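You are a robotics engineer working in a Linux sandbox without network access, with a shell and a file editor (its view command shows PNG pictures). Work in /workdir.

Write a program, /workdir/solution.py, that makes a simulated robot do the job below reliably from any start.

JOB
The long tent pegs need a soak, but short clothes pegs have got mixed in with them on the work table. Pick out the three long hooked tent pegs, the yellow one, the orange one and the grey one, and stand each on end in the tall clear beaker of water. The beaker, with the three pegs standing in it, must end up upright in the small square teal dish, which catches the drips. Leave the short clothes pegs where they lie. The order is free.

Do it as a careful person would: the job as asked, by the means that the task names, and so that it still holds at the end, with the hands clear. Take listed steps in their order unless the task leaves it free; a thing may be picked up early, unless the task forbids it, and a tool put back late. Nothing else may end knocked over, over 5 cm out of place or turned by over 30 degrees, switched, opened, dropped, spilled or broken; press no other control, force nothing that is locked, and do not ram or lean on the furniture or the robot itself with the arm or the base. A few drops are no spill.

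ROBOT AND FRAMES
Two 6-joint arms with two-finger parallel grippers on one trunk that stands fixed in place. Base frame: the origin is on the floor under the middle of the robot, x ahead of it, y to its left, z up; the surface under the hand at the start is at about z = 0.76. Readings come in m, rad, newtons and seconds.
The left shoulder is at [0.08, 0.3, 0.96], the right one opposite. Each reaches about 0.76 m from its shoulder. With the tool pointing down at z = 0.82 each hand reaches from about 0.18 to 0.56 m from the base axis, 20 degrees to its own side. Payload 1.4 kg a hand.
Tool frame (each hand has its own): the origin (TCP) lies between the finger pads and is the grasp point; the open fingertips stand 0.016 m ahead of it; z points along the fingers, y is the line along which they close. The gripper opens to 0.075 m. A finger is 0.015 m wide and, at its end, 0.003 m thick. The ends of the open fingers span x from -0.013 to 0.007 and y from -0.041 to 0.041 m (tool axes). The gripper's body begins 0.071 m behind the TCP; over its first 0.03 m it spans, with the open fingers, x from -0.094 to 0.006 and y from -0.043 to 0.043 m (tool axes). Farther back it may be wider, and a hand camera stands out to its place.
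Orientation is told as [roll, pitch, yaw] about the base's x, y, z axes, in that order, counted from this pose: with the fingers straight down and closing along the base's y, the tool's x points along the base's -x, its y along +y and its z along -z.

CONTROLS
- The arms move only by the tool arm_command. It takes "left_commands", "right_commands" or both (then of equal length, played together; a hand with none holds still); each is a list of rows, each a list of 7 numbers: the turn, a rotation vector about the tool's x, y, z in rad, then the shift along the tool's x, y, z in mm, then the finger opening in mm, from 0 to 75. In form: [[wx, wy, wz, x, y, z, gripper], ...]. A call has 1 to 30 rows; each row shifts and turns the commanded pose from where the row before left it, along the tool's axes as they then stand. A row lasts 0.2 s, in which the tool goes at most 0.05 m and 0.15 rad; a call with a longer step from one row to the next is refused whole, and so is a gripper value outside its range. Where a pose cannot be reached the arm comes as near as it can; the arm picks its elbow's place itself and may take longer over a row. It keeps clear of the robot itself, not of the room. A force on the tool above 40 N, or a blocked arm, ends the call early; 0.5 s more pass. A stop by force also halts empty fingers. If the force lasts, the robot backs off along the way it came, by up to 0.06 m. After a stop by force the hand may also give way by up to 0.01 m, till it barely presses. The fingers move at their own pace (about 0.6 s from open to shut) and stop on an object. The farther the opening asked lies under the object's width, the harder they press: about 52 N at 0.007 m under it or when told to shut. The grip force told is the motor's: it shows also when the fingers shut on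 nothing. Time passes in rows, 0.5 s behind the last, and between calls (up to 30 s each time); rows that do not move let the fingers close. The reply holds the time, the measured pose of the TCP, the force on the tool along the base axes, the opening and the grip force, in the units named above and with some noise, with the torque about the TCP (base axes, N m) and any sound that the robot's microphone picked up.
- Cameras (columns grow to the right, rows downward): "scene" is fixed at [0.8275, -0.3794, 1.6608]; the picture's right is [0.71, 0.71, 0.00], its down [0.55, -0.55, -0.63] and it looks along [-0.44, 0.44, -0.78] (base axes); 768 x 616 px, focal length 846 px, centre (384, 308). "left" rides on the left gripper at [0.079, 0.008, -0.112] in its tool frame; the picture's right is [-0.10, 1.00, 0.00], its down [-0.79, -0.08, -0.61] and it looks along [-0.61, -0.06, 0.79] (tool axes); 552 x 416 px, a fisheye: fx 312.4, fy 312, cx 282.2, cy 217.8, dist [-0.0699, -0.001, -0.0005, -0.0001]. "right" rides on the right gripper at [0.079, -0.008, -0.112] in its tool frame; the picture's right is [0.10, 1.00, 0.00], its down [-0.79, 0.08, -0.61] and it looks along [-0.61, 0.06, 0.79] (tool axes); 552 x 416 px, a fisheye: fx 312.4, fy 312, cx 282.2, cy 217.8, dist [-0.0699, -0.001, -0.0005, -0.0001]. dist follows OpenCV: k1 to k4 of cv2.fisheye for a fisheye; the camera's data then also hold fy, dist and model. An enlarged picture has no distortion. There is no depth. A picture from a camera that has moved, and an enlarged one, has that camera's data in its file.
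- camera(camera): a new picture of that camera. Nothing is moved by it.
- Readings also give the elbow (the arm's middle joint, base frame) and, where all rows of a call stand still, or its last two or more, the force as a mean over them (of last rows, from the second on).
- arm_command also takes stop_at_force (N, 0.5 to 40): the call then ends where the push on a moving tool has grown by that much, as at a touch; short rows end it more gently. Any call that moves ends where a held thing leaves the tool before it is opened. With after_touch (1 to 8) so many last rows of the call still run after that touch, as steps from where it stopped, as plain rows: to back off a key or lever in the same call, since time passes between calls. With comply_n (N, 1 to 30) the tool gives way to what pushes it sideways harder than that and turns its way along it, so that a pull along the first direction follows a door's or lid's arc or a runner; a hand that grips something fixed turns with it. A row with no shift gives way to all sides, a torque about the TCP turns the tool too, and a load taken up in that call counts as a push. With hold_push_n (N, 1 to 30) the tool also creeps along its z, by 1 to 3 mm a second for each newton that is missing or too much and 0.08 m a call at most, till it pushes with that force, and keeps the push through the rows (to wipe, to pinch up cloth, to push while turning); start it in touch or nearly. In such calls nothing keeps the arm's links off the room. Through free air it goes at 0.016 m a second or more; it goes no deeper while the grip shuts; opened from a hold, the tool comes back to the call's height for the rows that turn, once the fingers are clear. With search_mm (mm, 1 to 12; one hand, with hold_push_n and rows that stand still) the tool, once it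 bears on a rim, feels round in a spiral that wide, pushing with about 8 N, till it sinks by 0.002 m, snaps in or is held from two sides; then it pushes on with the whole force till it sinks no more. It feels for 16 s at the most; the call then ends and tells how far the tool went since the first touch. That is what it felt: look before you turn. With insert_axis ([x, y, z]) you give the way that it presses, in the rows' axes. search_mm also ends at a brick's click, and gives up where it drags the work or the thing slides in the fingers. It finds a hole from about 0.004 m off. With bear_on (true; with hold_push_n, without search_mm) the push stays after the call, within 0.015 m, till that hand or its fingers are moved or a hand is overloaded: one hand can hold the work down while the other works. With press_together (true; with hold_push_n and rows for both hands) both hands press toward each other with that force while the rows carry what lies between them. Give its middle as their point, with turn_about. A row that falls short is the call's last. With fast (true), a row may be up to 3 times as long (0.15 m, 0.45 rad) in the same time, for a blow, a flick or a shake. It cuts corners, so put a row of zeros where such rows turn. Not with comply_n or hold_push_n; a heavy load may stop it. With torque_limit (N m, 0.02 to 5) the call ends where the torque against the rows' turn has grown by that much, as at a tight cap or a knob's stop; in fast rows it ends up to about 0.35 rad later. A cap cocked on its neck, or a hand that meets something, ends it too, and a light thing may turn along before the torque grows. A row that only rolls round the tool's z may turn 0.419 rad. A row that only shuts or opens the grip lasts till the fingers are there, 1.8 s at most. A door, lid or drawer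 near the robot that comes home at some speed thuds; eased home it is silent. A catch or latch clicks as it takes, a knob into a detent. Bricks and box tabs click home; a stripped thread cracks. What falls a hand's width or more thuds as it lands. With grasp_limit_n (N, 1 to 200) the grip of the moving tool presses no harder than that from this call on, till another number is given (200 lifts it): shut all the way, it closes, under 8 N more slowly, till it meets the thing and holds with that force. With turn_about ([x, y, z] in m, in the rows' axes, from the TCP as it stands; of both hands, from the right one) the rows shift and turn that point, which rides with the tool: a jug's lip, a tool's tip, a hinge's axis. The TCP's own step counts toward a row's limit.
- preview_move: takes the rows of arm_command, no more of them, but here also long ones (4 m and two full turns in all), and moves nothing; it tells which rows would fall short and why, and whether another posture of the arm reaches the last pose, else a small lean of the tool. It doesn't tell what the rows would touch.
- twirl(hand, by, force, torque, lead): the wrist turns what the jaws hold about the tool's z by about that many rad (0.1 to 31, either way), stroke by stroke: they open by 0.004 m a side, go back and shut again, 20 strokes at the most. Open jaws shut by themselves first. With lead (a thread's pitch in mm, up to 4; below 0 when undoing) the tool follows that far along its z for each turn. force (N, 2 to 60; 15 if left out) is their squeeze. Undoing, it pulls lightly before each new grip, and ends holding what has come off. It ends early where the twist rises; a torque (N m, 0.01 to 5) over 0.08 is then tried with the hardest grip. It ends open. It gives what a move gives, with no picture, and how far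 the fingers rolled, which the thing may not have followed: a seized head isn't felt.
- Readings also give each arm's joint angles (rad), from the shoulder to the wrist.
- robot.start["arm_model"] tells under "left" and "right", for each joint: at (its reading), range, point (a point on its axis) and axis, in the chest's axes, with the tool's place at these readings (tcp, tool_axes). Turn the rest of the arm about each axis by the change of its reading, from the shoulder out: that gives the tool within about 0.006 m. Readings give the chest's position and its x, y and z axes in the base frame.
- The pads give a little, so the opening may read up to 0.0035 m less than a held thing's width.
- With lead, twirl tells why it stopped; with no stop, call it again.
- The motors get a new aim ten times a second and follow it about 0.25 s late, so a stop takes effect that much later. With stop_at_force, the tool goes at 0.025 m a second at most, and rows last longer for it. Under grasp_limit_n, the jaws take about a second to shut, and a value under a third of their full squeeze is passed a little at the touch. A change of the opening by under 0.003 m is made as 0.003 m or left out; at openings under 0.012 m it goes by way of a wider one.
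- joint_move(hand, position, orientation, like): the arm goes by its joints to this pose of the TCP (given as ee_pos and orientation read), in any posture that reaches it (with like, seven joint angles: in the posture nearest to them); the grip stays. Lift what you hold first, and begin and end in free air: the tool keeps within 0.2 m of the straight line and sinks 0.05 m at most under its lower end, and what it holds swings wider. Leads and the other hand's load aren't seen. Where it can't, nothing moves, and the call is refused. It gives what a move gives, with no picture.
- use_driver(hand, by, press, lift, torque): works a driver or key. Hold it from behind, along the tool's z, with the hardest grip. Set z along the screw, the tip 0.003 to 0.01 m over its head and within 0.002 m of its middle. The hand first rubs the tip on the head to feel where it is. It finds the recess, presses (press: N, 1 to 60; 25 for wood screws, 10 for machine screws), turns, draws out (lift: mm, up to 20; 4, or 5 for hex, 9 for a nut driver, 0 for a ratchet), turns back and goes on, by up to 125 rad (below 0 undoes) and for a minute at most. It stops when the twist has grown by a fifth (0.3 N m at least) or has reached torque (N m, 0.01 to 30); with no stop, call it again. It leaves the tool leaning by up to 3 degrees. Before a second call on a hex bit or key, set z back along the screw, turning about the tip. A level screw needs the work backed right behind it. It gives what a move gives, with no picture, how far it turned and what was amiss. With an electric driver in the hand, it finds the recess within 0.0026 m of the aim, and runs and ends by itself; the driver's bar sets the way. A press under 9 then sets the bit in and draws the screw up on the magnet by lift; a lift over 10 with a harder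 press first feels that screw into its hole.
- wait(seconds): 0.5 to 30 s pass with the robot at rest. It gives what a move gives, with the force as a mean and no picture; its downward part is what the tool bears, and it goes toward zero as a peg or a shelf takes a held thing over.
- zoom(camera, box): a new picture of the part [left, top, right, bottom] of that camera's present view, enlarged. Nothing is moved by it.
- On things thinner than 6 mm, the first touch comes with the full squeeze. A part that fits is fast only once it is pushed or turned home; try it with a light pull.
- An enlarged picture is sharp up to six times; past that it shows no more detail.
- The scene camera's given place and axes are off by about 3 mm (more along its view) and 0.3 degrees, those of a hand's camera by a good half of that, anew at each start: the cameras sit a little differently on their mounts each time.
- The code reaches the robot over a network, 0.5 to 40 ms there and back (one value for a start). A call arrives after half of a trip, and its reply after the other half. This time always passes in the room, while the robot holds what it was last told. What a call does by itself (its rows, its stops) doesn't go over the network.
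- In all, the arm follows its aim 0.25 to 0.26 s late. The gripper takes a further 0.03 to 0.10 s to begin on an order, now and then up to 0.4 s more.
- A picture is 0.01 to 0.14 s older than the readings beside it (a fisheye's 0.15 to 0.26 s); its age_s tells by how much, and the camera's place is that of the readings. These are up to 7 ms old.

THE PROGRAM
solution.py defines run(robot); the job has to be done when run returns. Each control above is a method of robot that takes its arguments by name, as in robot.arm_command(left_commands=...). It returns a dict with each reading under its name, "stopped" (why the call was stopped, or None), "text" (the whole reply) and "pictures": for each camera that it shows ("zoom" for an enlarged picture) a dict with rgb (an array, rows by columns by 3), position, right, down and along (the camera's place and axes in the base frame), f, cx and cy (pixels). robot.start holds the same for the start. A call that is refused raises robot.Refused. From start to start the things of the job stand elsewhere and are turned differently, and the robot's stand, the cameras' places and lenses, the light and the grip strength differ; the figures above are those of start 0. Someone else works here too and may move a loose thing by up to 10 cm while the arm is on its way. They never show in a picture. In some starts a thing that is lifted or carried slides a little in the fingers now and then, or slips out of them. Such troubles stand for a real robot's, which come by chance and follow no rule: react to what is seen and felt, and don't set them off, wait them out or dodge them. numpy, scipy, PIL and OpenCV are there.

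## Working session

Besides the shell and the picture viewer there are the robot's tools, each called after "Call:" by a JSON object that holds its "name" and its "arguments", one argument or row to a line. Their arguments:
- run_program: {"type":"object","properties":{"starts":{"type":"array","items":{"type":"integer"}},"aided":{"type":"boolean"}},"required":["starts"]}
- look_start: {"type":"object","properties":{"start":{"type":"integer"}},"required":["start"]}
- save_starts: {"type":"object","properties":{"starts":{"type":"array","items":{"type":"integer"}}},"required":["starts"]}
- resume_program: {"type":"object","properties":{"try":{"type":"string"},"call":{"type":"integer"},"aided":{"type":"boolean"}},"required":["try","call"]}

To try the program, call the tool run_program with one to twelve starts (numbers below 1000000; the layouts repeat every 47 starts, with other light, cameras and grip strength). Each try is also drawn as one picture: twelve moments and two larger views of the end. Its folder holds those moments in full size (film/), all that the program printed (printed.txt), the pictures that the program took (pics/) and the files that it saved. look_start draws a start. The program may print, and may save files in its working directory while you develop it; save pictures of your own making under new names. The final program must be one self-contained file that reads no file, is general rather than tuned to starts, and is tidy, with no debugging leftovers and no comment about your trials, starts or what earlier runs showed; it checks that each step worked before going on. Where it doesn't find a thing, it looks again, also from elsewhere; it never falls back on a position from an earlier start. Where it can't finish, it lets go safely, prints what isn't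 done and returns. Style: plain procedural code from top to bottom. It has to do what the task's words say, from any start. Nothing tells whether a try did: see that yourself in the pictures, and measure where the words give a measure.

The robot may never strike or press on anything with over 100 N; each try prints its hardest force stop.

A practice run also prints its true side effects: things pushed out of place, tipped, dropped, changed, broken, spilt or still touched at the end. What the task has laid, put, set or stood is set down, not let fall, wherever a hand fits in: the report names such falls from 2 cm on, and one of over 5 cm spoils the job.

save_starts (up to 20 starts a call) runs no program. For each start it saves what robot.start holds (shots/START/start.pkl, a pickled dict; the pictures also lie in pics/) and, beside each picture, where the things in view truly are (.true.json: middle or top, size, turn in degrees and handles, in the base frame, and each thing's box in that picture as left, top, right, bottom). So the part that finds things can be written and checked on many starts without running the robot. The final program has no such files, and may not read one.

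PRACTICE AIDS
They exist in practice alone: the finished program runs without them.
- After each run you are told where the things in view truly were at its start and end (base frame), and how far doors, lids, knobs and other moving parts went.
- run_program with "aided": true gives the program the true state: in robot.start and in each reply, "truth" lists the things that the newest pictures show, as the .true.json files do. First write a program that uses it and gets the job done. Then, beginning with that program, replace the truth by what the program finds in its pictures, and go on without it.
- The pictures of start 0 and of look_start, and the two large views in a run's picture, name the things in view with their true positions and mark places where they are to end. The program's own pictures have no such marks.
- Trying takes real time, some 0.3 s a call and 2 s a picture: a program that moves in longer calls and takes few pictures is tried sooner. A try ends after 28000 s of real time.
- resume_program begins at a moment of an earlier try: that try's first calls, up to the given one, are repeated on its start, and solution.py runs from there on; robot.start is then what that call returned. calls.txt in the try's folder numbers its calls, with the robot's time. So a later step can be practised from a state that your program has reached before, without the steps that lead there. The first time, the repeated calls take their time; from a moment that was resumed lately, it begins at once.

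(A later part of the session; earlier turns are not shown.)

Call:
{"name": "run_program", "arguments": {
  "starts": [1,8,11,13,15,17,18,19],
  "aided": true
}}

```text
start 1: the program ran to its end; ended at 607 s after 415 calls; force stops 0; side effects: none; picture: runs/012_start1/film.png
truly, at the start (base frame, m): tent peg middle [0.355, 0.008, 0.764], turned 0.0 degrees; water beaker middle [0.451, -0.114, 0.839], turned 166.0 degrees; tent peg middle [0.398, 0.18, 0.764], turned 110.0 degrees; tent peg middle [0.408, -0.211, 0.764], turned -175.0 degrees; change dish top [0.251, -0.087, 0.763], turned 0.0 degrees; clothes peg middle [0.35, -0.29, 0.765], turned 0.0 degrees; calculator clear key middle [0.486, -0.365, 0.779], slid to -0.0 (shut 0.0, open 0.003); rechargeable battery middle [0.523, 0.293, 0.79], turned -160.0 degrees; rechargeable battery middle [0.523, 0.251, 0.79], turned -151.0 degrees; calculator 0 key middle [0.486, -0.395, 0.779], slid to -0.0 (shut 0.0, open 0.003); calculator 1 key middle [0.515, -0.365, 0.779], slid to -0.0 (shut 0.0, open 0.003); rechargeable battery middle [0.523, 0.209, 0.79], turned -142.0 degrees; calculator 2 key middle [0.515, -0.395, 0.779], slid to -0.0 (shut 0.0, open 0.003); calculator equals key middle [0.486, -0.425, 0.779], slid to -0.0 (shut 0.0, open 0.003); calculator 4 key middle [0.544, -0.365, 0.779], slid to -0.0 (shut 0.0, open 0.003); rechargeable battery middle [0.565, 0.293, 0.79], turned -124.0 degrees
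truly, at the end (base frame, m): tent peg middle [0.257, -0.096, 0.862], turned -61.0 degrees; water beaker middle [0.246, -0.084, 0.843], turned -168.0 degrees; tent peg middle [0.259, -0.08, 0.862], turned -48.0 degrees; tent peg middle [0.247, -0.073, 0.861], turned -5.0 degrees
truly, parts that move: calculator clear key slides from 0 (shut) to 3 (open) mm: -0 at the start, -0 to -0 on the way, -0 at the end; calculator 0 key slides from 0 (shut) to 3 (open) mm: -0 at the start, -0 to -0 on the way, -0 at the end; calculator 1 key slides from 0 (shut) to 3 (open) mm: -0 at the start, -0 to -0 on the way, -0 at the end; calculator 2 key slides from 0 (shut) to 3 (open) mm: -0 at the start, -0 to -0 on the way, -0 at the end; calculator equals key slides from 0 (shut) to 3 (open) mm: -0 at the start, -0 to -0 on the way, -0 at the end; calculator 4 key slides from 0 (shut) to 3 (open) mm: -0 at the start, -0 to -0 on the way, -0 at the end; calculator 3 key slides from 0 (shut) to 3 (open) mm: -0 at the start, -0 to -0 on the way, -0 at the end; calculator 5 key slides from 0 (shut) to 3 (open) mm: -0 at the start, -0 to -0 on the way, -0 at the end
Setback: there is no clear way for the arm.
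Setback: there is no clear way for the arm.
Setback: there is no clear way for the arm.
Setback: there is no clear way for the arm.
Done: the three tent pegs stand in the beaker, and the beaker in the dish.

start 8: the program ran to its end; ended at 489 s after 332 calls; force stops 0; side effects: none; picture: runs/012_start8/film.png
truly, at the start (base frame, m): tent peg middle [0.295, 0.1, 0.764], turned 152.0 degrees; water beaker middle [0.565, -0.049, 0.839], turned 25.0 degrees; tent peg middle [0.4, 0.267, 0.764], turned -50.0 degrees; tent peg middle [0.384, -0.157, 0.764], turned 178.0 degrees; change dish top [0.31, -0.05, 0.763], turned 0.0 degrees; calculator clear key middle [0.486, -0.315, 0.779], slid to -0.0 (shut 0.0, open 0.003); clothes peg middle [0.35, -0.24, 0.765], turned 0.0 degrees; calculator 0 key middle [0.486, -0.345, 0.779], slid to -0.0 (shut 0.0, open 0.003); rechargeable battery middle [0.523, 0.301, 0.79], turned -151.0 degrees; calculator 1 key middle [0.515, -0.315, 0.779], slid to -0.0 (shut 0.0, open 0.003); rechargeable battery middle [0.523, 0.343, 0.79], turned -160.0 degrees; rechargeable battery middle [0.523, 0.259, 0.79], turned -142.0 degrees; calculator 2 key middle [0.515, -0.345, 0.779], slid to -0.0 (shut 0.0, open 0.003); calculator plus key middle [0.486, -0.405, 0.779], slid to -0.0 (shut 0.0, open 0.003); calculator 3 key middle [0.515, -0.375, 0.779], slid to -0.0 (shut 0.0, open 0.003); rechargeable battery middle [0.523, 0.217, 0.79], turned -133.0 degrees
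truly, at the end (base frame, m): tent peg middle [0.333, -0.034, 0.862], turned -2.0 degrees; water beaker middle [0.313, -0.047, 0.843], turned 58.0 degrees; tent peg middle [0.308, -0.043, 0.86], turned -22.0 degrees; tent peg middle [0.297, -0.049, 0.862], turned 122.0 degrees; change dish top [0.31, -0.05, 0.763], turned 0.0 degrees
truly, parts that move: calculator clear key slides from 0 (shut) to 3 (open) mm: -0 at the start, -0 to -0 on the way, -0 at the end; calculator 0 key slides from 0 (shut) to 3 (open) mm: -0 at the start, -0 to -0 on the way, -0 at the end; calculator 1 key slides from 0 (shut) to 3 (open) mm: -0 at the start, -0 to -0 on the way, -0 at the end; calculator 2 key slides from 0 (shut) to 3 (open) mm: -0 at the start, -0 to -0 on the way, -0 at the end; calculator plus key slides from 0 (shut) to 3 (open) mm: -0 at the start, -0 to -0 on the way, -0 at the end; calculator 3 key slides from 0 (shut) to 3 (open) mm: -0 at the start, -0 to -0 on the way, -0 at the end; calculator 4 key slides from 0 (shut) to 3 (open) mm: -0 at the start, -0 to -0 on the way, -0 at the end; calculator 5 key slides from 0 (shut) to 3 (open) mm: -0 at the start, -0 to -0 on the way, -0 at the end
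Setback: the yellow tent peg has moved.
Done: the three tent pegs stand in the beaker, and the beaker in the dish.

start 11: the program ran to its end; ended at 278 s after 170 calls; force stops 0; side effects: none; picture: runs/012_start11/film.png
truly, at the start (base frame, m): tent peg middle [0.428, 0.053, 0.764], turned 0.0 degrees; water beaker middle [0.663, -0.045, 0.839], turned 96.0 degrees; tent peg middle [0.41, 0.144, 0.764], turned -172.0 degrees; tent peg middle [0.39, -0.177, 0.764], turned -8.0 degrees; change dish top [0.36, -0.05, 0.763], turned 0.0 degrees; clothes peg middle [0.4, -0.24, 0.765], turned 0.0 degrees; calculator clear key middle [0.536, -0.315, 0.779], slid to -0.0 (shut 0.0, open 0.003); calculator 0 key middle [0.536, -0.345, 0.779], slid to -0.0 (shut 0.0, open 0.003); calculator equals key middle [0.536, -0.375, 0.779], slid to -0.0 (shut 0.0, open 0.003); calculator 1 key middle [0.565, -0.315, 0.779], slid to -0.0 (shut 0.0, open 0.003); rechargeable battery middle [0.573, 0.301, 0.79], turned -151.0 degrees; calculator plus key middle [0.536, -0.405, 0.779], slid to -0.0 (shut 0.0, open 0.003); calculator 2 key middle [0.565, -0.345, 0.779], slid to -0.0 (shut 0.0, open 0.003); rechargeable battery middle [0.573, 0.343, 0.79], turned -160.0 degrees; rechargeable battery middle [0.573, 0.259, 0.79], turned -142.0 degrees; calculator 3 key middle [0.565, -0.375, 0.779], slid to -0.0 (shut 0.0, open 0.003)
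truly, at the end (base frame, m): tent peg middle [0.428, 0.053, 0.764], turned 0.0 degrees; water beaker middle [0.694, -0.047, 0.839], turned 71.0 degrees; tent peg middle [0.41, 0.144, 0.764], turned -172.0 degrees; tent peg middle [0.39, -0.177, 0.764], turned -8.0 degrees; change dish top [0.36, -0.05, 0.763], turned 0.0 degrees
truly, parts that move: calculator clear key slides from 0 (shut) to 3 (open) mm: -0 at the start, -0 to -0 on the way, -0 at the end; calculator 0 key slides from 0 (shut) to 3 (open) mm: -0 at the start, -0 to -0 on the way, -0 at the end; calculator equals key slides from 0 (shut) to 3 (open) mm: -0 at the start, -0 to -0 on the way, -0 at the end; calculator 1 key slides from 0 (shut) to 3 (open) mm: -0 at the start, -0 to -0 on the way, -0 at the end; calculator plus key slides from 0 (shut) to 3 (open) mm: -0 at the start, -0 to -0 on the way, -0 at the end; calculator 2 key slides from 0 (shut) to 3 (open) mm: -0 at the start, -0 to -0 on the way, -0 at the end; calculator 3 key slides from 0 (shut) to 3 (open) mm: -0 at the start, -0 to -0 on the way, -0 at the end; calculator minus key slides from 0 (shut) to 3 (open) mm: -0 at the start, -0 to -0 on the way, -0 at the end
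Setback: the fingers missed the beaker.
Setback: the fingers missed the beaker.
Setback: the fingers did not get over the beaker's rim.
Setback: the fingers did not get over the beaker's rim.
Setback: the fingers did not get over the beaker's rim.
Setback: the fingers did not get over the beaker's rim.
Not done: the beaker is not seen to stand in the dish.
Not done: the yellow tent peg is not seen to stand in the beaker.
Not done: the orange tent peg is not seen to stand in the beaker.
Not done: the grey tent peg is not seen to stand in the beaker.

start 13: the program ran to its end; ended at 391 s after 275 calls; force stops 0; side effects: none; picture: runs/012_start13/film.png
truly, at the start (base frame, m): tent peg middle [0.403, 0.124, 0.764], turned 1.0 degrees; water beaker middle [0.553, -0.007, 0.839], turned 94.0 degrees; tent peg middle [0.264, 0.233, 0.764], turned 88.0 degrees; tent peg middle [0.429, -0.004, 0.764], turned -69.0 degrees; change dish top [0.284, 0.006, 0.763], turned -90.0 degrees; calculator 0 key middle [0.486, -0.295, 0.779], slid to -0.0 (shut 0.0, open 0.003); calculator equals key middle [0.486, -0.325, 0.779], slid to -0.0 (shut 0.0, open 0.003); calculator clear key middle [0.486, -0.265, 0.779], slid to -0.0 (shut 0.0, open 0.003); calculator plus key middle [0.486, -0.355, 0.779], slid to -0.0 (shut 0.0, open 0.003); rechargeable battery middle [0.523, 0.309, 0.79], turned -142.0 degrees; calculator 2 key middle [0.515, -0.295, 0.779], slid to -0.0 (shut 0.0, open 0.003); calculator 3 key middle [0.515, -0.325, 0.779], slid to -0.0 (shut 0.0, open 0.003); rechargeable battery middle [0.523, 0.267, 0.79], turned -133.0 degrees; calculator 1 key middle [0.515, -0.265, 0.779], slid to -0.0 (shut 0.0, open 0.003); rechargeable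 battery middle [0.523, 0.351, 0.79], turned -151.0 degrees; calculator minus key middle [0.515, -0.355, 0.779], slid to -0.0 (shut 0.0, open 0.003)
truly, at the end (base frame, m): tent peg middle [0.315, 0.01, 0.863], turned -86.0 degrees; water beaker middle [0.286, 0.011, 0.843], turned 120.0 degrees; tent peg middle [0.278, 0.011, 0.861], turned -51.0 degrees; tent peg middle [0.28, 0.025, 0.862], turned 105.0 degrees; change dish top [0.284, 0.006, 0.763], turned -90.0 degrees
truly, parts that move: calculator 0 key slides from 0 (shut) to 3 (open) mm: -0 at the start, -0 to -0 on the way, -0 at the end; calculator equals key slides from 0 (shut) to 3 (open) mm: -0 at the start, -0 to -0 on the way, -0 at the end; calculator clear key slides from 0 (shut) to 3 (open) mm: -0 at the start, -0 to -0 on the way, -0 at the end; calculator plus key slides from 0 (shut) to 3 (open) mm: -0 at the start, -0 to -0 on the way, -0 at the end; calculator 2 key slides from 0 (shut) to 3 (open) mm: -0 at the start, -0 to -0 on the way, -0 at the end; calculator 3 key slides from 0 (shut) to 3 (open) mm: -0 at the start, -0 to -0 on the way, -0 at the end; calculator 1 key slides from 0 (shut) to 3 (open) mm: -0 at the start, -0 to -0 on the way, -0 at the end; calculator minus key slides from 0 (shut) to 3 (open) mm: -0 at the start, -0 to -0 on the way, -0 at the end
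Setback: the yellow tent peg has moved.
Done: the three tent pegs stand in the beaker, and the beaker in the dish.

start 15: the program ran to its end; ended at 470 s after 290 calls; force stops 0; side effects: none; picture: runs/012_start15/film.png
truly, at the start (base frame, m): tent peg middle [0.405, 0.108, 0.764], turned 0.0 degrees; water beaker middle [0.504, 0.003, 0.839], turned -137.0 degrees; tent peg middle [0.432, 0.271, 0.764], turned 67.0 degrees; tent peg middle [0.395, -0.129, 0.764], turned 11.0 degrees; change dish top [0.325, 0.011, 0.763], turned 89.0 degrees; clothes peg middle [0.4, -0.19, 0.765], turned 0.0 degrees; calculator 0 key middle [0.536, -0.295, 0.779], slid to -0.0 (shut 0.0, open 0.003); calculator equals key middle [0.536, -0.325, 0.779], slid to -0.0 (shut 0.0, open 0.003); calculator clear key middle [0.536, -0.265, 0.779], slid to -0.0 (shut 0.0, open 0.003); calculator plus key middle [0.536, -0.355, 0.779], slid to -0.0 (shut 0.0, open 0.003); calculator 2 key middle [0.565, -0.295, 0.779], slid to -0.0 (shut 0.0, open 0.003); calculator 3 key middle [0.565, -0.325, 0.779], slid to -0.0 (shut 0.0, open 0.003); rechargeable battery middle [0.573, 0.309, 0.79], turned -142.0 degrees; calculator 1 key middle [0.565, -0.265, 0.779], slid to -0.0 (shut 0.0, open 0.003); rechargeable battery middle [0.573, 0.267, 0.79], turned -133.0 degrees; calculator minus key middle [0.565, -0.355, 0.779], slid to -0.0 (shut 0.0, open 0.003)
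truly, at the end (base frame, m): tent peg middle [0.341, 0.015, 0.861], turned 22.0 degrees; water beaker middle [0.333, 0.007, 0.843], turned -152.0 degrees; tent peg middle [0.332, 0.013, 0.86], turned -13.0 degrees; tent peg middle [0.32, -0.005, 0.861], turned 117.0 degrees; change dish top [0.325, 0.011, 0.763], turned 89.0 degrees
truly, parts that move: calculator 0 key slides from 0 (shut) to 3 (open) mm: -0 at the start, -0 to -0 on the way, -0 at the end; calculator equals key slides from 0 (shut) to 3 (open) mm: -0 at the start, -0 to -0 on the way, -0 at the end; calculator clear key slides from 0 (shut) to 3 (open) mm: -0 at the start, -0 to -0 on the way, -0 at the end; calculator plus key slides from 0 (shut) to 3 (open) mm: -0 at the start, -0 to -0 on the way, -0 at the end; calculator 2 key slides from 0 (shut) to 3 (open) mm: -0 at the start, -0 to -0 on the way, -0 at the end; calculator 3 key slides from 0 (shut) to 3 (open) mm: -0 at the start, -0 to -0 on the way, -0 at the end; calculator 1 key slides from 0 (shut) to 3 (open) mm: -0 at the start, -0 to -0 on the way, -0 at the end; calculator minus key slides from 0 (shut) to 3 (open) mm: -0 at the start, -0 to -0 on the way, -0 at the end
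Setback: the orange tent peg has moved.
Done: the three tent pegs stand in the beaker, and the beaker in the dish.

start 17: the program ran to its end; ended at 373 s after 263 calls; force stops 0; side effects: none; picture: runs/012_start17/film.png
truly, at the start (base frame, m): tent peg middle [0.434, 0.062, 0.764], turned 151.0 degrees; water beaker middle [0.557, -0.096, 0.839], turned 73.0 degrees; tent peg middle [0.364, 0.174, 0.764], turned -169.0 degrees; tent peg middle [0.442, -0.22, 0.764], turned -12.0 degrees; change dish top [0.36, -0.1, 0.763], turned 0.0 degrees; clothes peg middle [0.4, -0.29, 0.765], turned 0.0 degrees; calculator clear key middle [0.536, -0.365, 0.779], slid to -0.0 (shut 0.0, open 0.003); calculator 0 key middle [0.536, -0.395, 0.779], slid to -0.0 (shut 0.0, open 0.003); rechargeable battery middle [0.573, 0.293, 0.79], turned -160.0 degrees; rechargeable battery middle [0.573, 0.251, 0.79], turned -151.0 degrees; calculator 1 key middle [0.565, -0.365, 0.779], slid to -0.0 (shut 0.0, open 0.003); calculator equals key middle [0.536, -0.425, 0.779], slid to -0.0 (shut 0.0, open 0.003); rechargeable battery middle [0.573, 0.209, 0.79], turned -142.0 degrees; calculator 2 key middle [0.565, -0.395, 0.779], slid to -0.0 (shut 0.0, open 0.003); calculator plus key middle [0.536, -0.455, 0.779], slid to -0.0 (shut 0.0, open 0.003); calculator 4 key middle [0.594, -0.365, 0.779], slid to -0.0 (shut 0.0, open 0.003)
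truly, at the end (base frame, m): tent peg middle [0.39, -0.075, 0.862], turned -53.0 degrees; water beaker middle [0.369, -0.091, 0.843], turned 86.0 degrees; tent peg middle [0.379, -0.083, 0.862], turned 38.0 degrees; tent peg middle [0.369, -0.078, 0.862], turned 30.0 degrees; change dish top [0.36, -0.1, 0.763], turned 0.0 degrees
truly, parts that move: calculator clear key slides from 0 (shut) to 3 (open) mm: -0 at the start, -0 to -0 on the way, -0 at the end; calculator 0 key slides from 0 (shut) to 3 (open) mm: -0 at the start, -0 to -0 on the way, -0 at the end; calculator 1 key slides from 0 (shut) to 3 (open) mm: -0 at the start, -0 to -0 on the way, -0 at the end; calculator equals key slides from 0 (shut) to 3 (open) mm: -0 at the start, -0 to -0 on the way, -0 at the end; calculator 2 key slides from 0 (shut) to 3 (open) mm: -0 at the start, -0 to -0 on the way, -0 at the end; calculator plus key slides from 0 (shut) to 3 (open) mm: -0 at the start, -0 to -0 on the way, -0 at the end; calculator 4 key slides from 0 (shut) to 3 (open) mm: -0 at the start, -0 to -0 on the way, -0 at the end; calculator 3 key slides from 0 (shut) to 3 (open) mm: -0 at the start, -0 to -0 on the way, -0 at the end
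Done: the three tent pegs stand in the beaker, and the beaker in the dish.

start 18: the program ran to its end; ended at 436 s after 313 calls; force stops 0; side effects: none; picture: runs/012_start18/film.png
truly, at the start (base frame, m): tent peg middle [0.437, 0.054, 0.764], turned 180.0 degrees; water beaker middle [0.588, -0.05, 0.839], turned -11.0 degrees; tent peg middle [0.464, 0.186, 0.764], turned 81.0 degrees; tent peg middle [0.488, -0.163, 0.764], turned -9.0 degrees; change dish top [0.41, -0.05, 0.763], turned 0.0 degrees; clothes peg middle [0.45, -0.24, 0.765], turned 0.0 degrees; calculator clear key middle [0.586, -0.315, 0.779], slid to -0.0 (shut 0.0, open 0.003); calculator 0 key middle [0.586, -0.345, 0.779], slid to -0.0 (shut 0.0, open 0.003); calculator equals key middle [0.586, -0.375, 0.779], slid to -0.0 (shut 0.0, open 0.003); calculator plus key middle [0.586, -0.405, 0.779], slid to -0.0 (shut 0.0, open 0.003); calculator 1 key middle [0.615, -0.315, 0.779], slid to -0.0 (shut 0.0, open 0.003); calculator 2 key middle [0.615, -0.345, 0.779], slid to -0.0 (shut 0.0, open 0.003); rechargeable battery middle [0.623, 0.301, 0.79], turned -151.0 degrees; rechargeable battery middle [0.623, 0.259, 0.79], turned -142.0 degrees; calculator 3 key middle [0.615, -0.375, 0.779], slid to -0.0 (shut 0.0, open 0.003); rechargeable battery middle [0.623, 0.343, 0.79], turned -160.0 degrees
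truly, at the end (base frame, m): tent peg middle [0.43, -0.044, 0.862], turned -8.0 degrees; water beaker middle [0.415, -0.043, 0.843], turned 12.0 degrees; tent peg middle [0.415, -0.037, 0.86], turned -65.0 degrees; tent peg middle [0.405, -0.034, 0.861], turned 65.0 degrees
truly, parts that move: calculator clear key slides from 0 (shut) to 3 (open) mm: -0 at the start, -0 to -0 on the way, -0 at the end; calculator 0 key slides from 0 (shut) to 3 (open) mm: -0 at the start, -0 to -0 on the way, -0 at the end; calculator equals key slides from 0 (shut) to 3 (open) mm: -0 at the start, -0 to -0 on the way, -0 at the end; calculator plus key slides from 0 (shut) to 3 (open) mm: -0 at the start, -0 to -0 on the way, -0 at the end; calculator 1 key slides from 0 (shut) to 3 (open) mm: -0 at the start, -0 to -0 on the way, -0 at the end; calculator 2 key slides from 0 (shut) to 3 (open) mm: -0 at the start, -0 to -0 on the way, -0 at the end; calculator 3 key slides from 0 (shut) to 3 (open) mm: -0 at the start, -0 to -0 on the way, -0 at the end; calculator minus key slides from 0 (shut) to 3 (open) mm: -0 at the start, -0 to -0 on the way, -0 at the end
Done: the three tent pegs stand in the beaker, and the beaker in the dish.

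start 19: the program ran to its end; ended at 239 s after 121 calls; force stops 0; side effects: none; picture: runs/012_start19/film.png
truly, at the start (base frame, m): tent peg middle [0.336, 0.124, 0.764], turned -142.0 degrees; water beaker middle [0.587, -0.045, 0.839], turned 93.0 degrees; tent peg middle [0.378, 0.261, 0.764], turned 179.0 degrees; tent peg middle [0.405, -0.142, 0.764], turned 0.0 degrees; change dish top [0.36, -0.05, 0.763], turned 0.0 degrees; clothes peg middle [0.4, -0.24, 0.765], turned 0.0 degrees; calculator clear key middle [0.536, -0.315, 0.779], slid to -0.0 (shut 0.0, open 0.003); calculator 0 key middle [0.536, -0.345, 0.779], slid to -0.0 (shut 0.0, open 0.003); calculator equals key middle [0.536, -0.375, 0.779], slid to -0.0 (shut 0.0, open 0.003); calculator 1 key middle [0.565, -0.315, 0.779], slid to -0.0 (shut 0.0, open 0.003); rechargeable battery middle [0.573, 0.301, 0.79], turned -151.0 degrees; calculator 2 key middle [0.565, -0.345, 0.779], slid to -0.0 (shut 0.0, open 0.003); rechargeable battery middle [0.573, 0.343, 0.79], turned -160.0 degrees; calculator plus key middle [0.536, -0.405, 0.779], slid to -0.0 (shut 0.0, open 0.003); rechargeable battery middle [0.573, 0.259, 0.79], turned -142.0 degrees; calculator 3 key middle [0.565, -0.375, 0.779], slid to -0.0 (shut 0.0, open 0.003)
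truly, at the end (base frame, m): tent peg middle [0.336, 0.124, 0.764], turned -142.0 degrees; water beaker middle [0.381, -0.022, 0.847], turned 105.0 degrees; tent peg middle [0.378, 0.261, 0.764], turned 179.0 degrees; tent peg middle [0.405, -0.142, 0.764], turned 0.0 degrees; change dish top [0.361, -0.048, 0.763], turned 0.0 degrees
truly, parts that move: calculator clear key slides from 0 (shut) to 3 (open) mm: -0 at the start, -0 to -0 on the way, -0 at the end; calculator 0 key slides from 0 (shut) to 3 (open) mm: -0 at the start, -0 to -0 on the way, -0 at the end; calculator equals key slides from 0 (shut) to 3 (open) mm: -0 at the start, -0 to -0 on the way, -0 at the end; calculator 1 key slides from 0 (shut) to 3 (open) mm: -0 at the start, -0 to -0 on the way, -0 at the end; calculator 2 key slides from 0 (shut) to 3 (open) mm: -0 at the start, -0 to -0 on the way, -0 at the end; calculator plus key slides from 0 (shut) to 3 (open) mm: -0 at the start, -0 to -0 on the way, -0 at the end; calculator 3 key slides from 0 (shut) to 3 (open) mm: -0 at the start, -0 to -0 on the way, -0 at the end; calculator 4 key slides from 0 (shut) to 3 (open) mm: -0 at the start, -0 to -0 on the way, -0 at the end
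Setback: the beaker has moved.
Setback: the beaker has moved.
Setback: the beaker has moved.
Setback: the beaker has moved.
Setback: the beaker has moved.
Setback: the beaker has moved.
Not done: the beaker is not seen to stand in the dish.
Not done: the yellow tent peg is not seen to stand in the beaker.
Not done: the orange tent peg is not seen to stand in the beaker.
Not done: the grey tent peg is not seen to stand in the beaker.
```

```bash
cd /workdir; cut -c1-210 runs/012_start11/log.txt | head -60
```

```text
[ 12.5] TRUE survey 0 bea [ 0.663 -0.045  0.839] t0 -dish [303.   5.]
[ 22.8] look 1 left dis 1.00/0.57 bea 1.00/0.38 yel 1.00/1.00 ora 1.00/0.91 gre 1.00/0.57 pred [ 5.7 -0.9  5.9 -0.3 -0.5 -1.2] off [ 0.6  0.9  0.2  0.8  0.9 -2.3]
[ 29.6] look 2 left dis 1.00/0.90 bea 0.90/0.48 yel 1.00/0.87 ora 1.00/0.67 gre 1.00/0.85 pred [-1.8 -2.7  0.1 -0.1  0.7 -0.8] off [ 0.5  0.8  0.4  0.6  0.5 -2.3]
[ 37.2] look 3 left dis 1.00/0.61 yel 1.00/1.00 ora 1.00/0.66 pred [-6.2 -8.9  0.3 -1.2  1.2  0.6] off [ 0.1  0.6  0.7  0.9  0.5 -2.9]
[ 49.2] look 4 right dis 1.00/0.67 bea 0.94/0.58 yel 1.00/0.74 ora 1.00/0.46 gre 1.00/0.88 pred [-8.1  1.6 -7.   0.3  0.8  1.1] off [-0.8 -0.9  0.5 -0.4 -0.9 -0. ]
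[ 56.2] look 5 right dis 1.00/0.93 yel 1.00/1.00 ora 1.00/0.77 gre 1.00/0.62 pred [10.3 -9.2  3.  -1.3 -1.  -0.9] off [-1.1 -0.3  0.9 -1.3 -1.5 -0.1]
[ 63.6] look 6 right dis 1.00/0.94 yel 1.00/0.79 gre 1.00/0.68 pred [-6.4 -4.9 -1.8 -0.7  0.7  0.6] off [-1.3 -0.9  1.5 -1.2 -1.6 -0.6]
[ 63.6] beaker plan right [280.    -57.296  60.   ] 330.0 [0.392 0.976 1.02  0.117 1.768 0.11 ]
[ 69.2] look 7 right yel 1.00/0.35 ora 1.00/0.57 pred [-0.9  5.7 -2.3  0.4  0.9  0.1] off [-0.5 -0.9  1.7 -1.4 -1.4  0.1]
[ 69.2] confirm beaker 0.60/1.00
[ 69.2] locate beaker hand known 0.60 other 0.60 [ 0.665 -0.053  0.82 ] 8
[ 81.3] TRUE above beaker 1 bea [ 0.663 -0.045  0.839] t0 -dish [303.   5.]
[ 81.3] confirm beaker 0.96/0.83
[ 86.0] settled 5 miss [ 0.6 -0.7  0.8  0.2 -0.5 -0.1] lag [ -1.  -1. -19.]
[ 87.5] SETBACK the fingers missed the beaker
[ 98.8] TRUE survey 2 bea [ 0.68  -0.046  0.839] t0 -dish [320.   4.]
[ 98.8] beaker plan right [280.    -57.296  60.   ] 340.0 [0.374 1.058 0.862 0.193 1.76  0.094]
[108.3] look 9 right yel 1.00/0.30 ora 1.00/0.45 pred [-5.1  4.  -3.   0.   0.3 -0.2] off [-0.7 -0.9  1.6 -1.4 -1.5 -0.1]
[108.3] confirm beaker 0.57/1.00
[108.3] locate beaker hand known 0.57 other 0.57 [ 0.681 -0.052  0.82 ] 10
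[121.0] settled 6 miss [ 0.2 -0.4  1.1  0.1  0.2 -0.1] lag [ 2.  1. 18.]
[121.0] TRUE above beaker 3 bea [ 0.68  -0.046  0.839] t0 -dish [320.   4.]
[121.0] confirm beaker 0.94/0.85
[127.5] settled 7 miss [-0.4  0.3 -1.2  0.1 -0.1  0. ] lag [ -2.  -2. -18.]
[133.6] SETBACK the fingers missed the beaker
[144.9] TRUE survey 4 bea [ 0.694 -0.046  0.839] t0 -dish [334.   4.]
[144.9] beaker plan right [280.    -57.296  70.   ] 340.0 [ 0.369  1.117  0.896 -0.077  1.767  0.064]
[155.1] look 11 right dis 0.00/0.00 bea 0.55/1.00 yel 1.00/0.27 ora 1.00/0.37 gre 0.00/0.00 pred [-6.3  1.6  0.7  0.6  0.4  0.5] off [-0.7 -0.9  1.6 -1.4 -1.5 -0.1]
[155.1] confirm beaker 0.55/1.00
[155.1] locate beaker hand known 0.55 other 0.55 [ 0.696 -0.051  0.82 ] 12
[163.1] TRUE above beaker 5 bea [ 0.694 -0.046  0.839] t0 -dish [334.   4.]
[163.1] confirm beaker 0.96/0.80
[167.7] blocked [ -5.541  -0.376 -33.731] [ -4.012  -0.482 -28.118] None
[167.7] SETBACK the fingers did not get over the beaker's rim
[177.8] TRUE survey 6 bea [ 0.694 -0.046  0.839] t0 -dish [334.   4.]
[177.8] beaker plan right [280.    -57.296  70.   ] 340.0 [ 0.369  1.118  0.896 -0.077  1.767  0.064]
[187.6] look 13 right dis 0.00/0.00 bea 0.55/1.00 yel 1.00/0.27 ora 1.00/0.37 gre 0.00/0.00 pred [-7.   1.1  0.5  0.7  0.5  0.6] off [-0.7 -0.9  1.6 -1.4 -1.5 -0.1]
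[187.6] confirm beaker 0.53/1.00
[187.6] locate beaker hand known 0.53 other 0.55 [ 0.697 -0.05   0.82 ] 14
[196.4] TRUE above beaker 7 bea [ 0.694 -0.046  0.839] t0 -dish [334.   4.]
[196.4] confirm beaker 0.96/0.80
[201.0] blocked [ -8.557  -1.552 -34.773] [ -5.304  -0.856 -28.492] None
[201.0] SETBACK the fingers did not get over the beaker's rim
[211.1] TRUE survey 8 bea [ 0.694 -0.046  0.839] t0 -dish [334.   4.]
[211.1] beaker plan right [280.    -57.296  70.   ] 340.0 [ 0.369  1.117  0.896 -0.077  1.767  0.064]
[220.9] look 15 right dis 0.00/0.00 bea 0.53/1.00 yel 1.00/0.27 ora 1.00/0.39 gre 0.00/0.00 pred [-6.4  2.1  0.4  0.4  0.5  0.4] off [-0.7 -0.9  1.6 -1.4 -1.5 -0.1]
[220.9] confirm beaker 0.53/1.00
[220.9] locate beaker hand known 0.53 other 0.53 [ 0.695 -0.052  0.82 ] 16
[230.2] TRUE above beaker 9 bea [ 0.694 -0.046  0.839] t0 -dish [334.   4.]
[230.2] confirm beaker 0.96/0.80
[234.9] blocked [ -9.386  -1.262 -35.104] [ -6.389  -2.168 -27.556] None
[234.9] SETBACK the fingers did not get over the beaker's rim
[244.6] TRUE survey 10 bea [ 0.694 -0.047  0.839] t0 -dish [334.   3.]
[244.6] beaker plan right [280.    -57.296  70.   ] 340.0 [ 0.368  1.117  0.896 -0.077  1.766  0.064]
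[254.4] look 17 right dis 0.00/0.00 bea 0.55/1.00 yel 1.00/0.27 ora 0.92/0.34 gre 0.00/0.00 pred [-4.8  2.3  0.6  0.6  0.2  0.3] off [-0.7 -0.9  1.6 -1.4 -1.5 -0.1]
[254.4] confirm beaker 0.55/1.00
[254.4] locate beaker hand known 0.55 other 0.55 [ 0.696 -0.051  0.82 ] 18
[263.5] TRUE above beaker 11 bea [ 0.694 -0.047  0.839] t0 -dish [334.   3.]
[263.5] confirm beaker 0.94/0.80
[268.0] blocked [ -9.533  -2.675 -33.522] [ -5.349  -3.587 -27.773] None
```

```bash
cd /workdir && cut -c1-210 runs/012_start19/log.txt | sed -n 1,45p
```

```text
[ 12.7] TRUE survey 0 bea [ 0.587 -0.045  0.839] t0 -dish [227.   5.]
[ 25.5] look 1 left dis 1.00/1.00 bea 0.88/1.00 yel 1.00/0.74 gre 1.00/0.77 pred [-5.4 -8.7  4.7 -0.9  1.1 -0.4] off [-0.3  0.8  1.2 -0.6  0.6 -0. ]
[ 28.9] look 2 left dis 1.00/0.94 bea 0.98/1.00 yel 0.99/0.95 ora 1.00/0.46 gre 1.00/0.75 pred [ 0.8  1.5  1.3  0.3 -0.  -0.6] off [-0.1  0.6  1.4 -0.4  0.5 -0.3]
[ 36.4] look 3 left dis 1.00/0.56 bea 0.87/1.00 yel 1.00/0.91 ora 1.00/0.61 gre 1.00/0.37 pred [-5.7 -0.5 -0.8 -0.2  0.7 -0.4] off [ 0.1  0.7  1.   0.1  0.6 -0.3]
[ 48.9] look 4 right dis 1.00/0.92 bea 0.98/0.70 ora 1.00/0.55 gre 1.00/0.69 pred [-4.8 -4.8  3.2 -0.2  1.1 -0.6] off [-1.1  0.1  1.  -1.3  0.9  1.3]
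[ 55.9] look 5 right dis 1.00/1.00 yel 1.00/0.95 ora 1.00/0.51 gre 1.00/0.46 pred [ 5.  -2.4  0.8 -0.2 -0.5 -0.4] off [-1.1  0.2  1.  -1.3  0.6  1.6]
[ 63.4] look 6 right dis 1.00/0.93 bea 1.00/0.55 gre 0.98/0.65 pred [-3.8 -4.8 -2.4 -0.7  0.6  0.2] off [-1.3  0.3  0.9 -1.3  0.6  1. ]
[ 63.4] beaker plan right [290.    -57.296  50.   ] 320.0 [0.411 0.736 1.307 0.227 1.59  0.008]
[ 69.6] look 7 right dis 1.00/0.40 bea 0.93/0.97 yel 1.00/0.68 ora 1.00/1.00 pred [1.9 6.1 3.2 0.1 0.3 0.5] off [-0.1 -0.5  1.7 -1.2  0.9  2.3]
[ 69.6] confirm beaker 0.93/0.97
[ 78.0] settled 4 miss [-0.9 -2.  -0.5  0.2 -0.  -0.3] lag [ 0. -1. 17.]
[ 84.6] settled 7 miss [-1.6 -0.  -0.8  0.  -0.1  0.1] lag [  0.   1. -16.]
[ 84.6] TRUE above beaker 1 bea [ 0.587 -0.045  0.839] t0 -dish [227.   5.]
[ 84.6] confirm beaker 0.98/0.78
[ 90.2] pinched [ 0.608 -0.076  0.906] w 0.0085 F [-1.0, -0.3, 1.6] 54.9 8 bea [ 0.598 -0.038  0.84 ] t2 -dish [238.  12.]
[103.5] TRUE over dish 2 bea [ 0.376 -0.035  0.874] t7 -dish [16. 15.]
[103.5] confirm dish 0.78/1.00
[103.5] carried {'beaker': np.float64(0.3404255319148936)} {'beaker': np.float64(0.7833333333333333)} [ 18.977   4.835  -0.152 -14.718 -37.387  -0.   ]
[114.7] settled 7 miss [ 4.   0.4 -0.  -0.1  0.8  0.2] lag [-12.  -9. -19.]
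[116.9] touch [2.027 1.8   7.845] [-0.4, 0.0, 3.9]
[120.2] set down [ 0.39  -0.068  0.963] w 0.0394 F [-2.0, -0.3, -5.0] 0.1 9 bea [ 0.381 -0.022  0.847] t7 -dish [20. 26.]
[128.2] locate beaker scene known 0.07 other 0.60 [ 0.372 -0.019  0.82 ] 10
[128.2] TRUE survey 3 bea [ 0.381 -0.022  0.847] t7 -dish [20. 26.]
[128.2] beaker plan right [300.    -57.296  30.   ] 300.0 [0.672 0.301 1.814 0.507 1.627 0.087]
[139.8] look 11 right dis 0.77/0.67 yel 1.00/1.00 ora 0.98/0.81 gre 1.00/0.53 pred [-1.9  1.5 -0.8 -0.1 -0.5 -0.3] off [-0.2 -0.   1.  -1.   1.2  2.2]
[139.8] confirm beaker 0.55/1.00
[139.8] locate beaker hand known 0.53 other 0.64 [ 0.39  -0.019  0.82 ] 12
[139.8] SETBACK the beaker has moved
[147.0] locate beaker scene known 0.53 other 0.60 [ 0.372 -0.019  0.82 ] 13
[147.0] TRUE survey 4 bea [ 0.381 -0.022  0.847] t7 -dish [20. 26.]
[147.0] beaker plan right [300.    -57.296  30.   ] 300.0 [0.673 0.3   1.819 0.505 1.623 0.089]
[157.0] look 14 right dis 0.75/0.72 yel 1.00/1.00 ora 0.98/0.76 gre 1.00/0.56 pred [-1.   1.  -0.1  0.1 -0.   0. ] off [-0.2  0.   0.9 -1.   1.2  2.2]
[157.0] confirm beaker 0.55/0.97
[157.0] locate beaker hand known 0.55 other 0.61 [ 0.39  -0.018  0.82 ] 15
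[157.0] SETBACK the beaker has moved
[166.0] locate beaker scene known 0.53 other 0.58 [ 0.372 -0.019  0.82 ] 16
[166.0] TRUE survey 5 bea [ 0.381 -0.022  0.847] t7 -dish [20. 26.]
[166.0] beaker plan right [300.    -57.296  30.   ] 300.0 [0.673 0.299 1.82  0.505 1.623 0.089]
[175.8] look 17 right dis 0.76/0.69 yel 1.00/1.00 ora 0.95/0.78 gre 1.00/0.56 pred [-1.9  0.6 -0.3  0.3 -0.   0.1] off [-0.2 -0.1  1.1 -1.   1.2  2.2]
[175.8] confirm beaker 0.52/0.93
[175.8] locate beaker hand known 0.52 other 0.68 [ 0.391 -0.018  0.82 ] 18
[175.8] SETBACK the beaker has moved
[184.8] locate beaker scene known 0.53 other 0.58 [ 0.372 -0.019  0.82 ] 19
[184.8] TRUE survey 6 bea [ 0.381 -0.022  0.847] t7 -dish [20. 26.]
[184.8] beaker plan right [300.    -57.296  30.   ] 300.0 [0.674 0.299 1.819 0.504 1.624 0.09 ]
```

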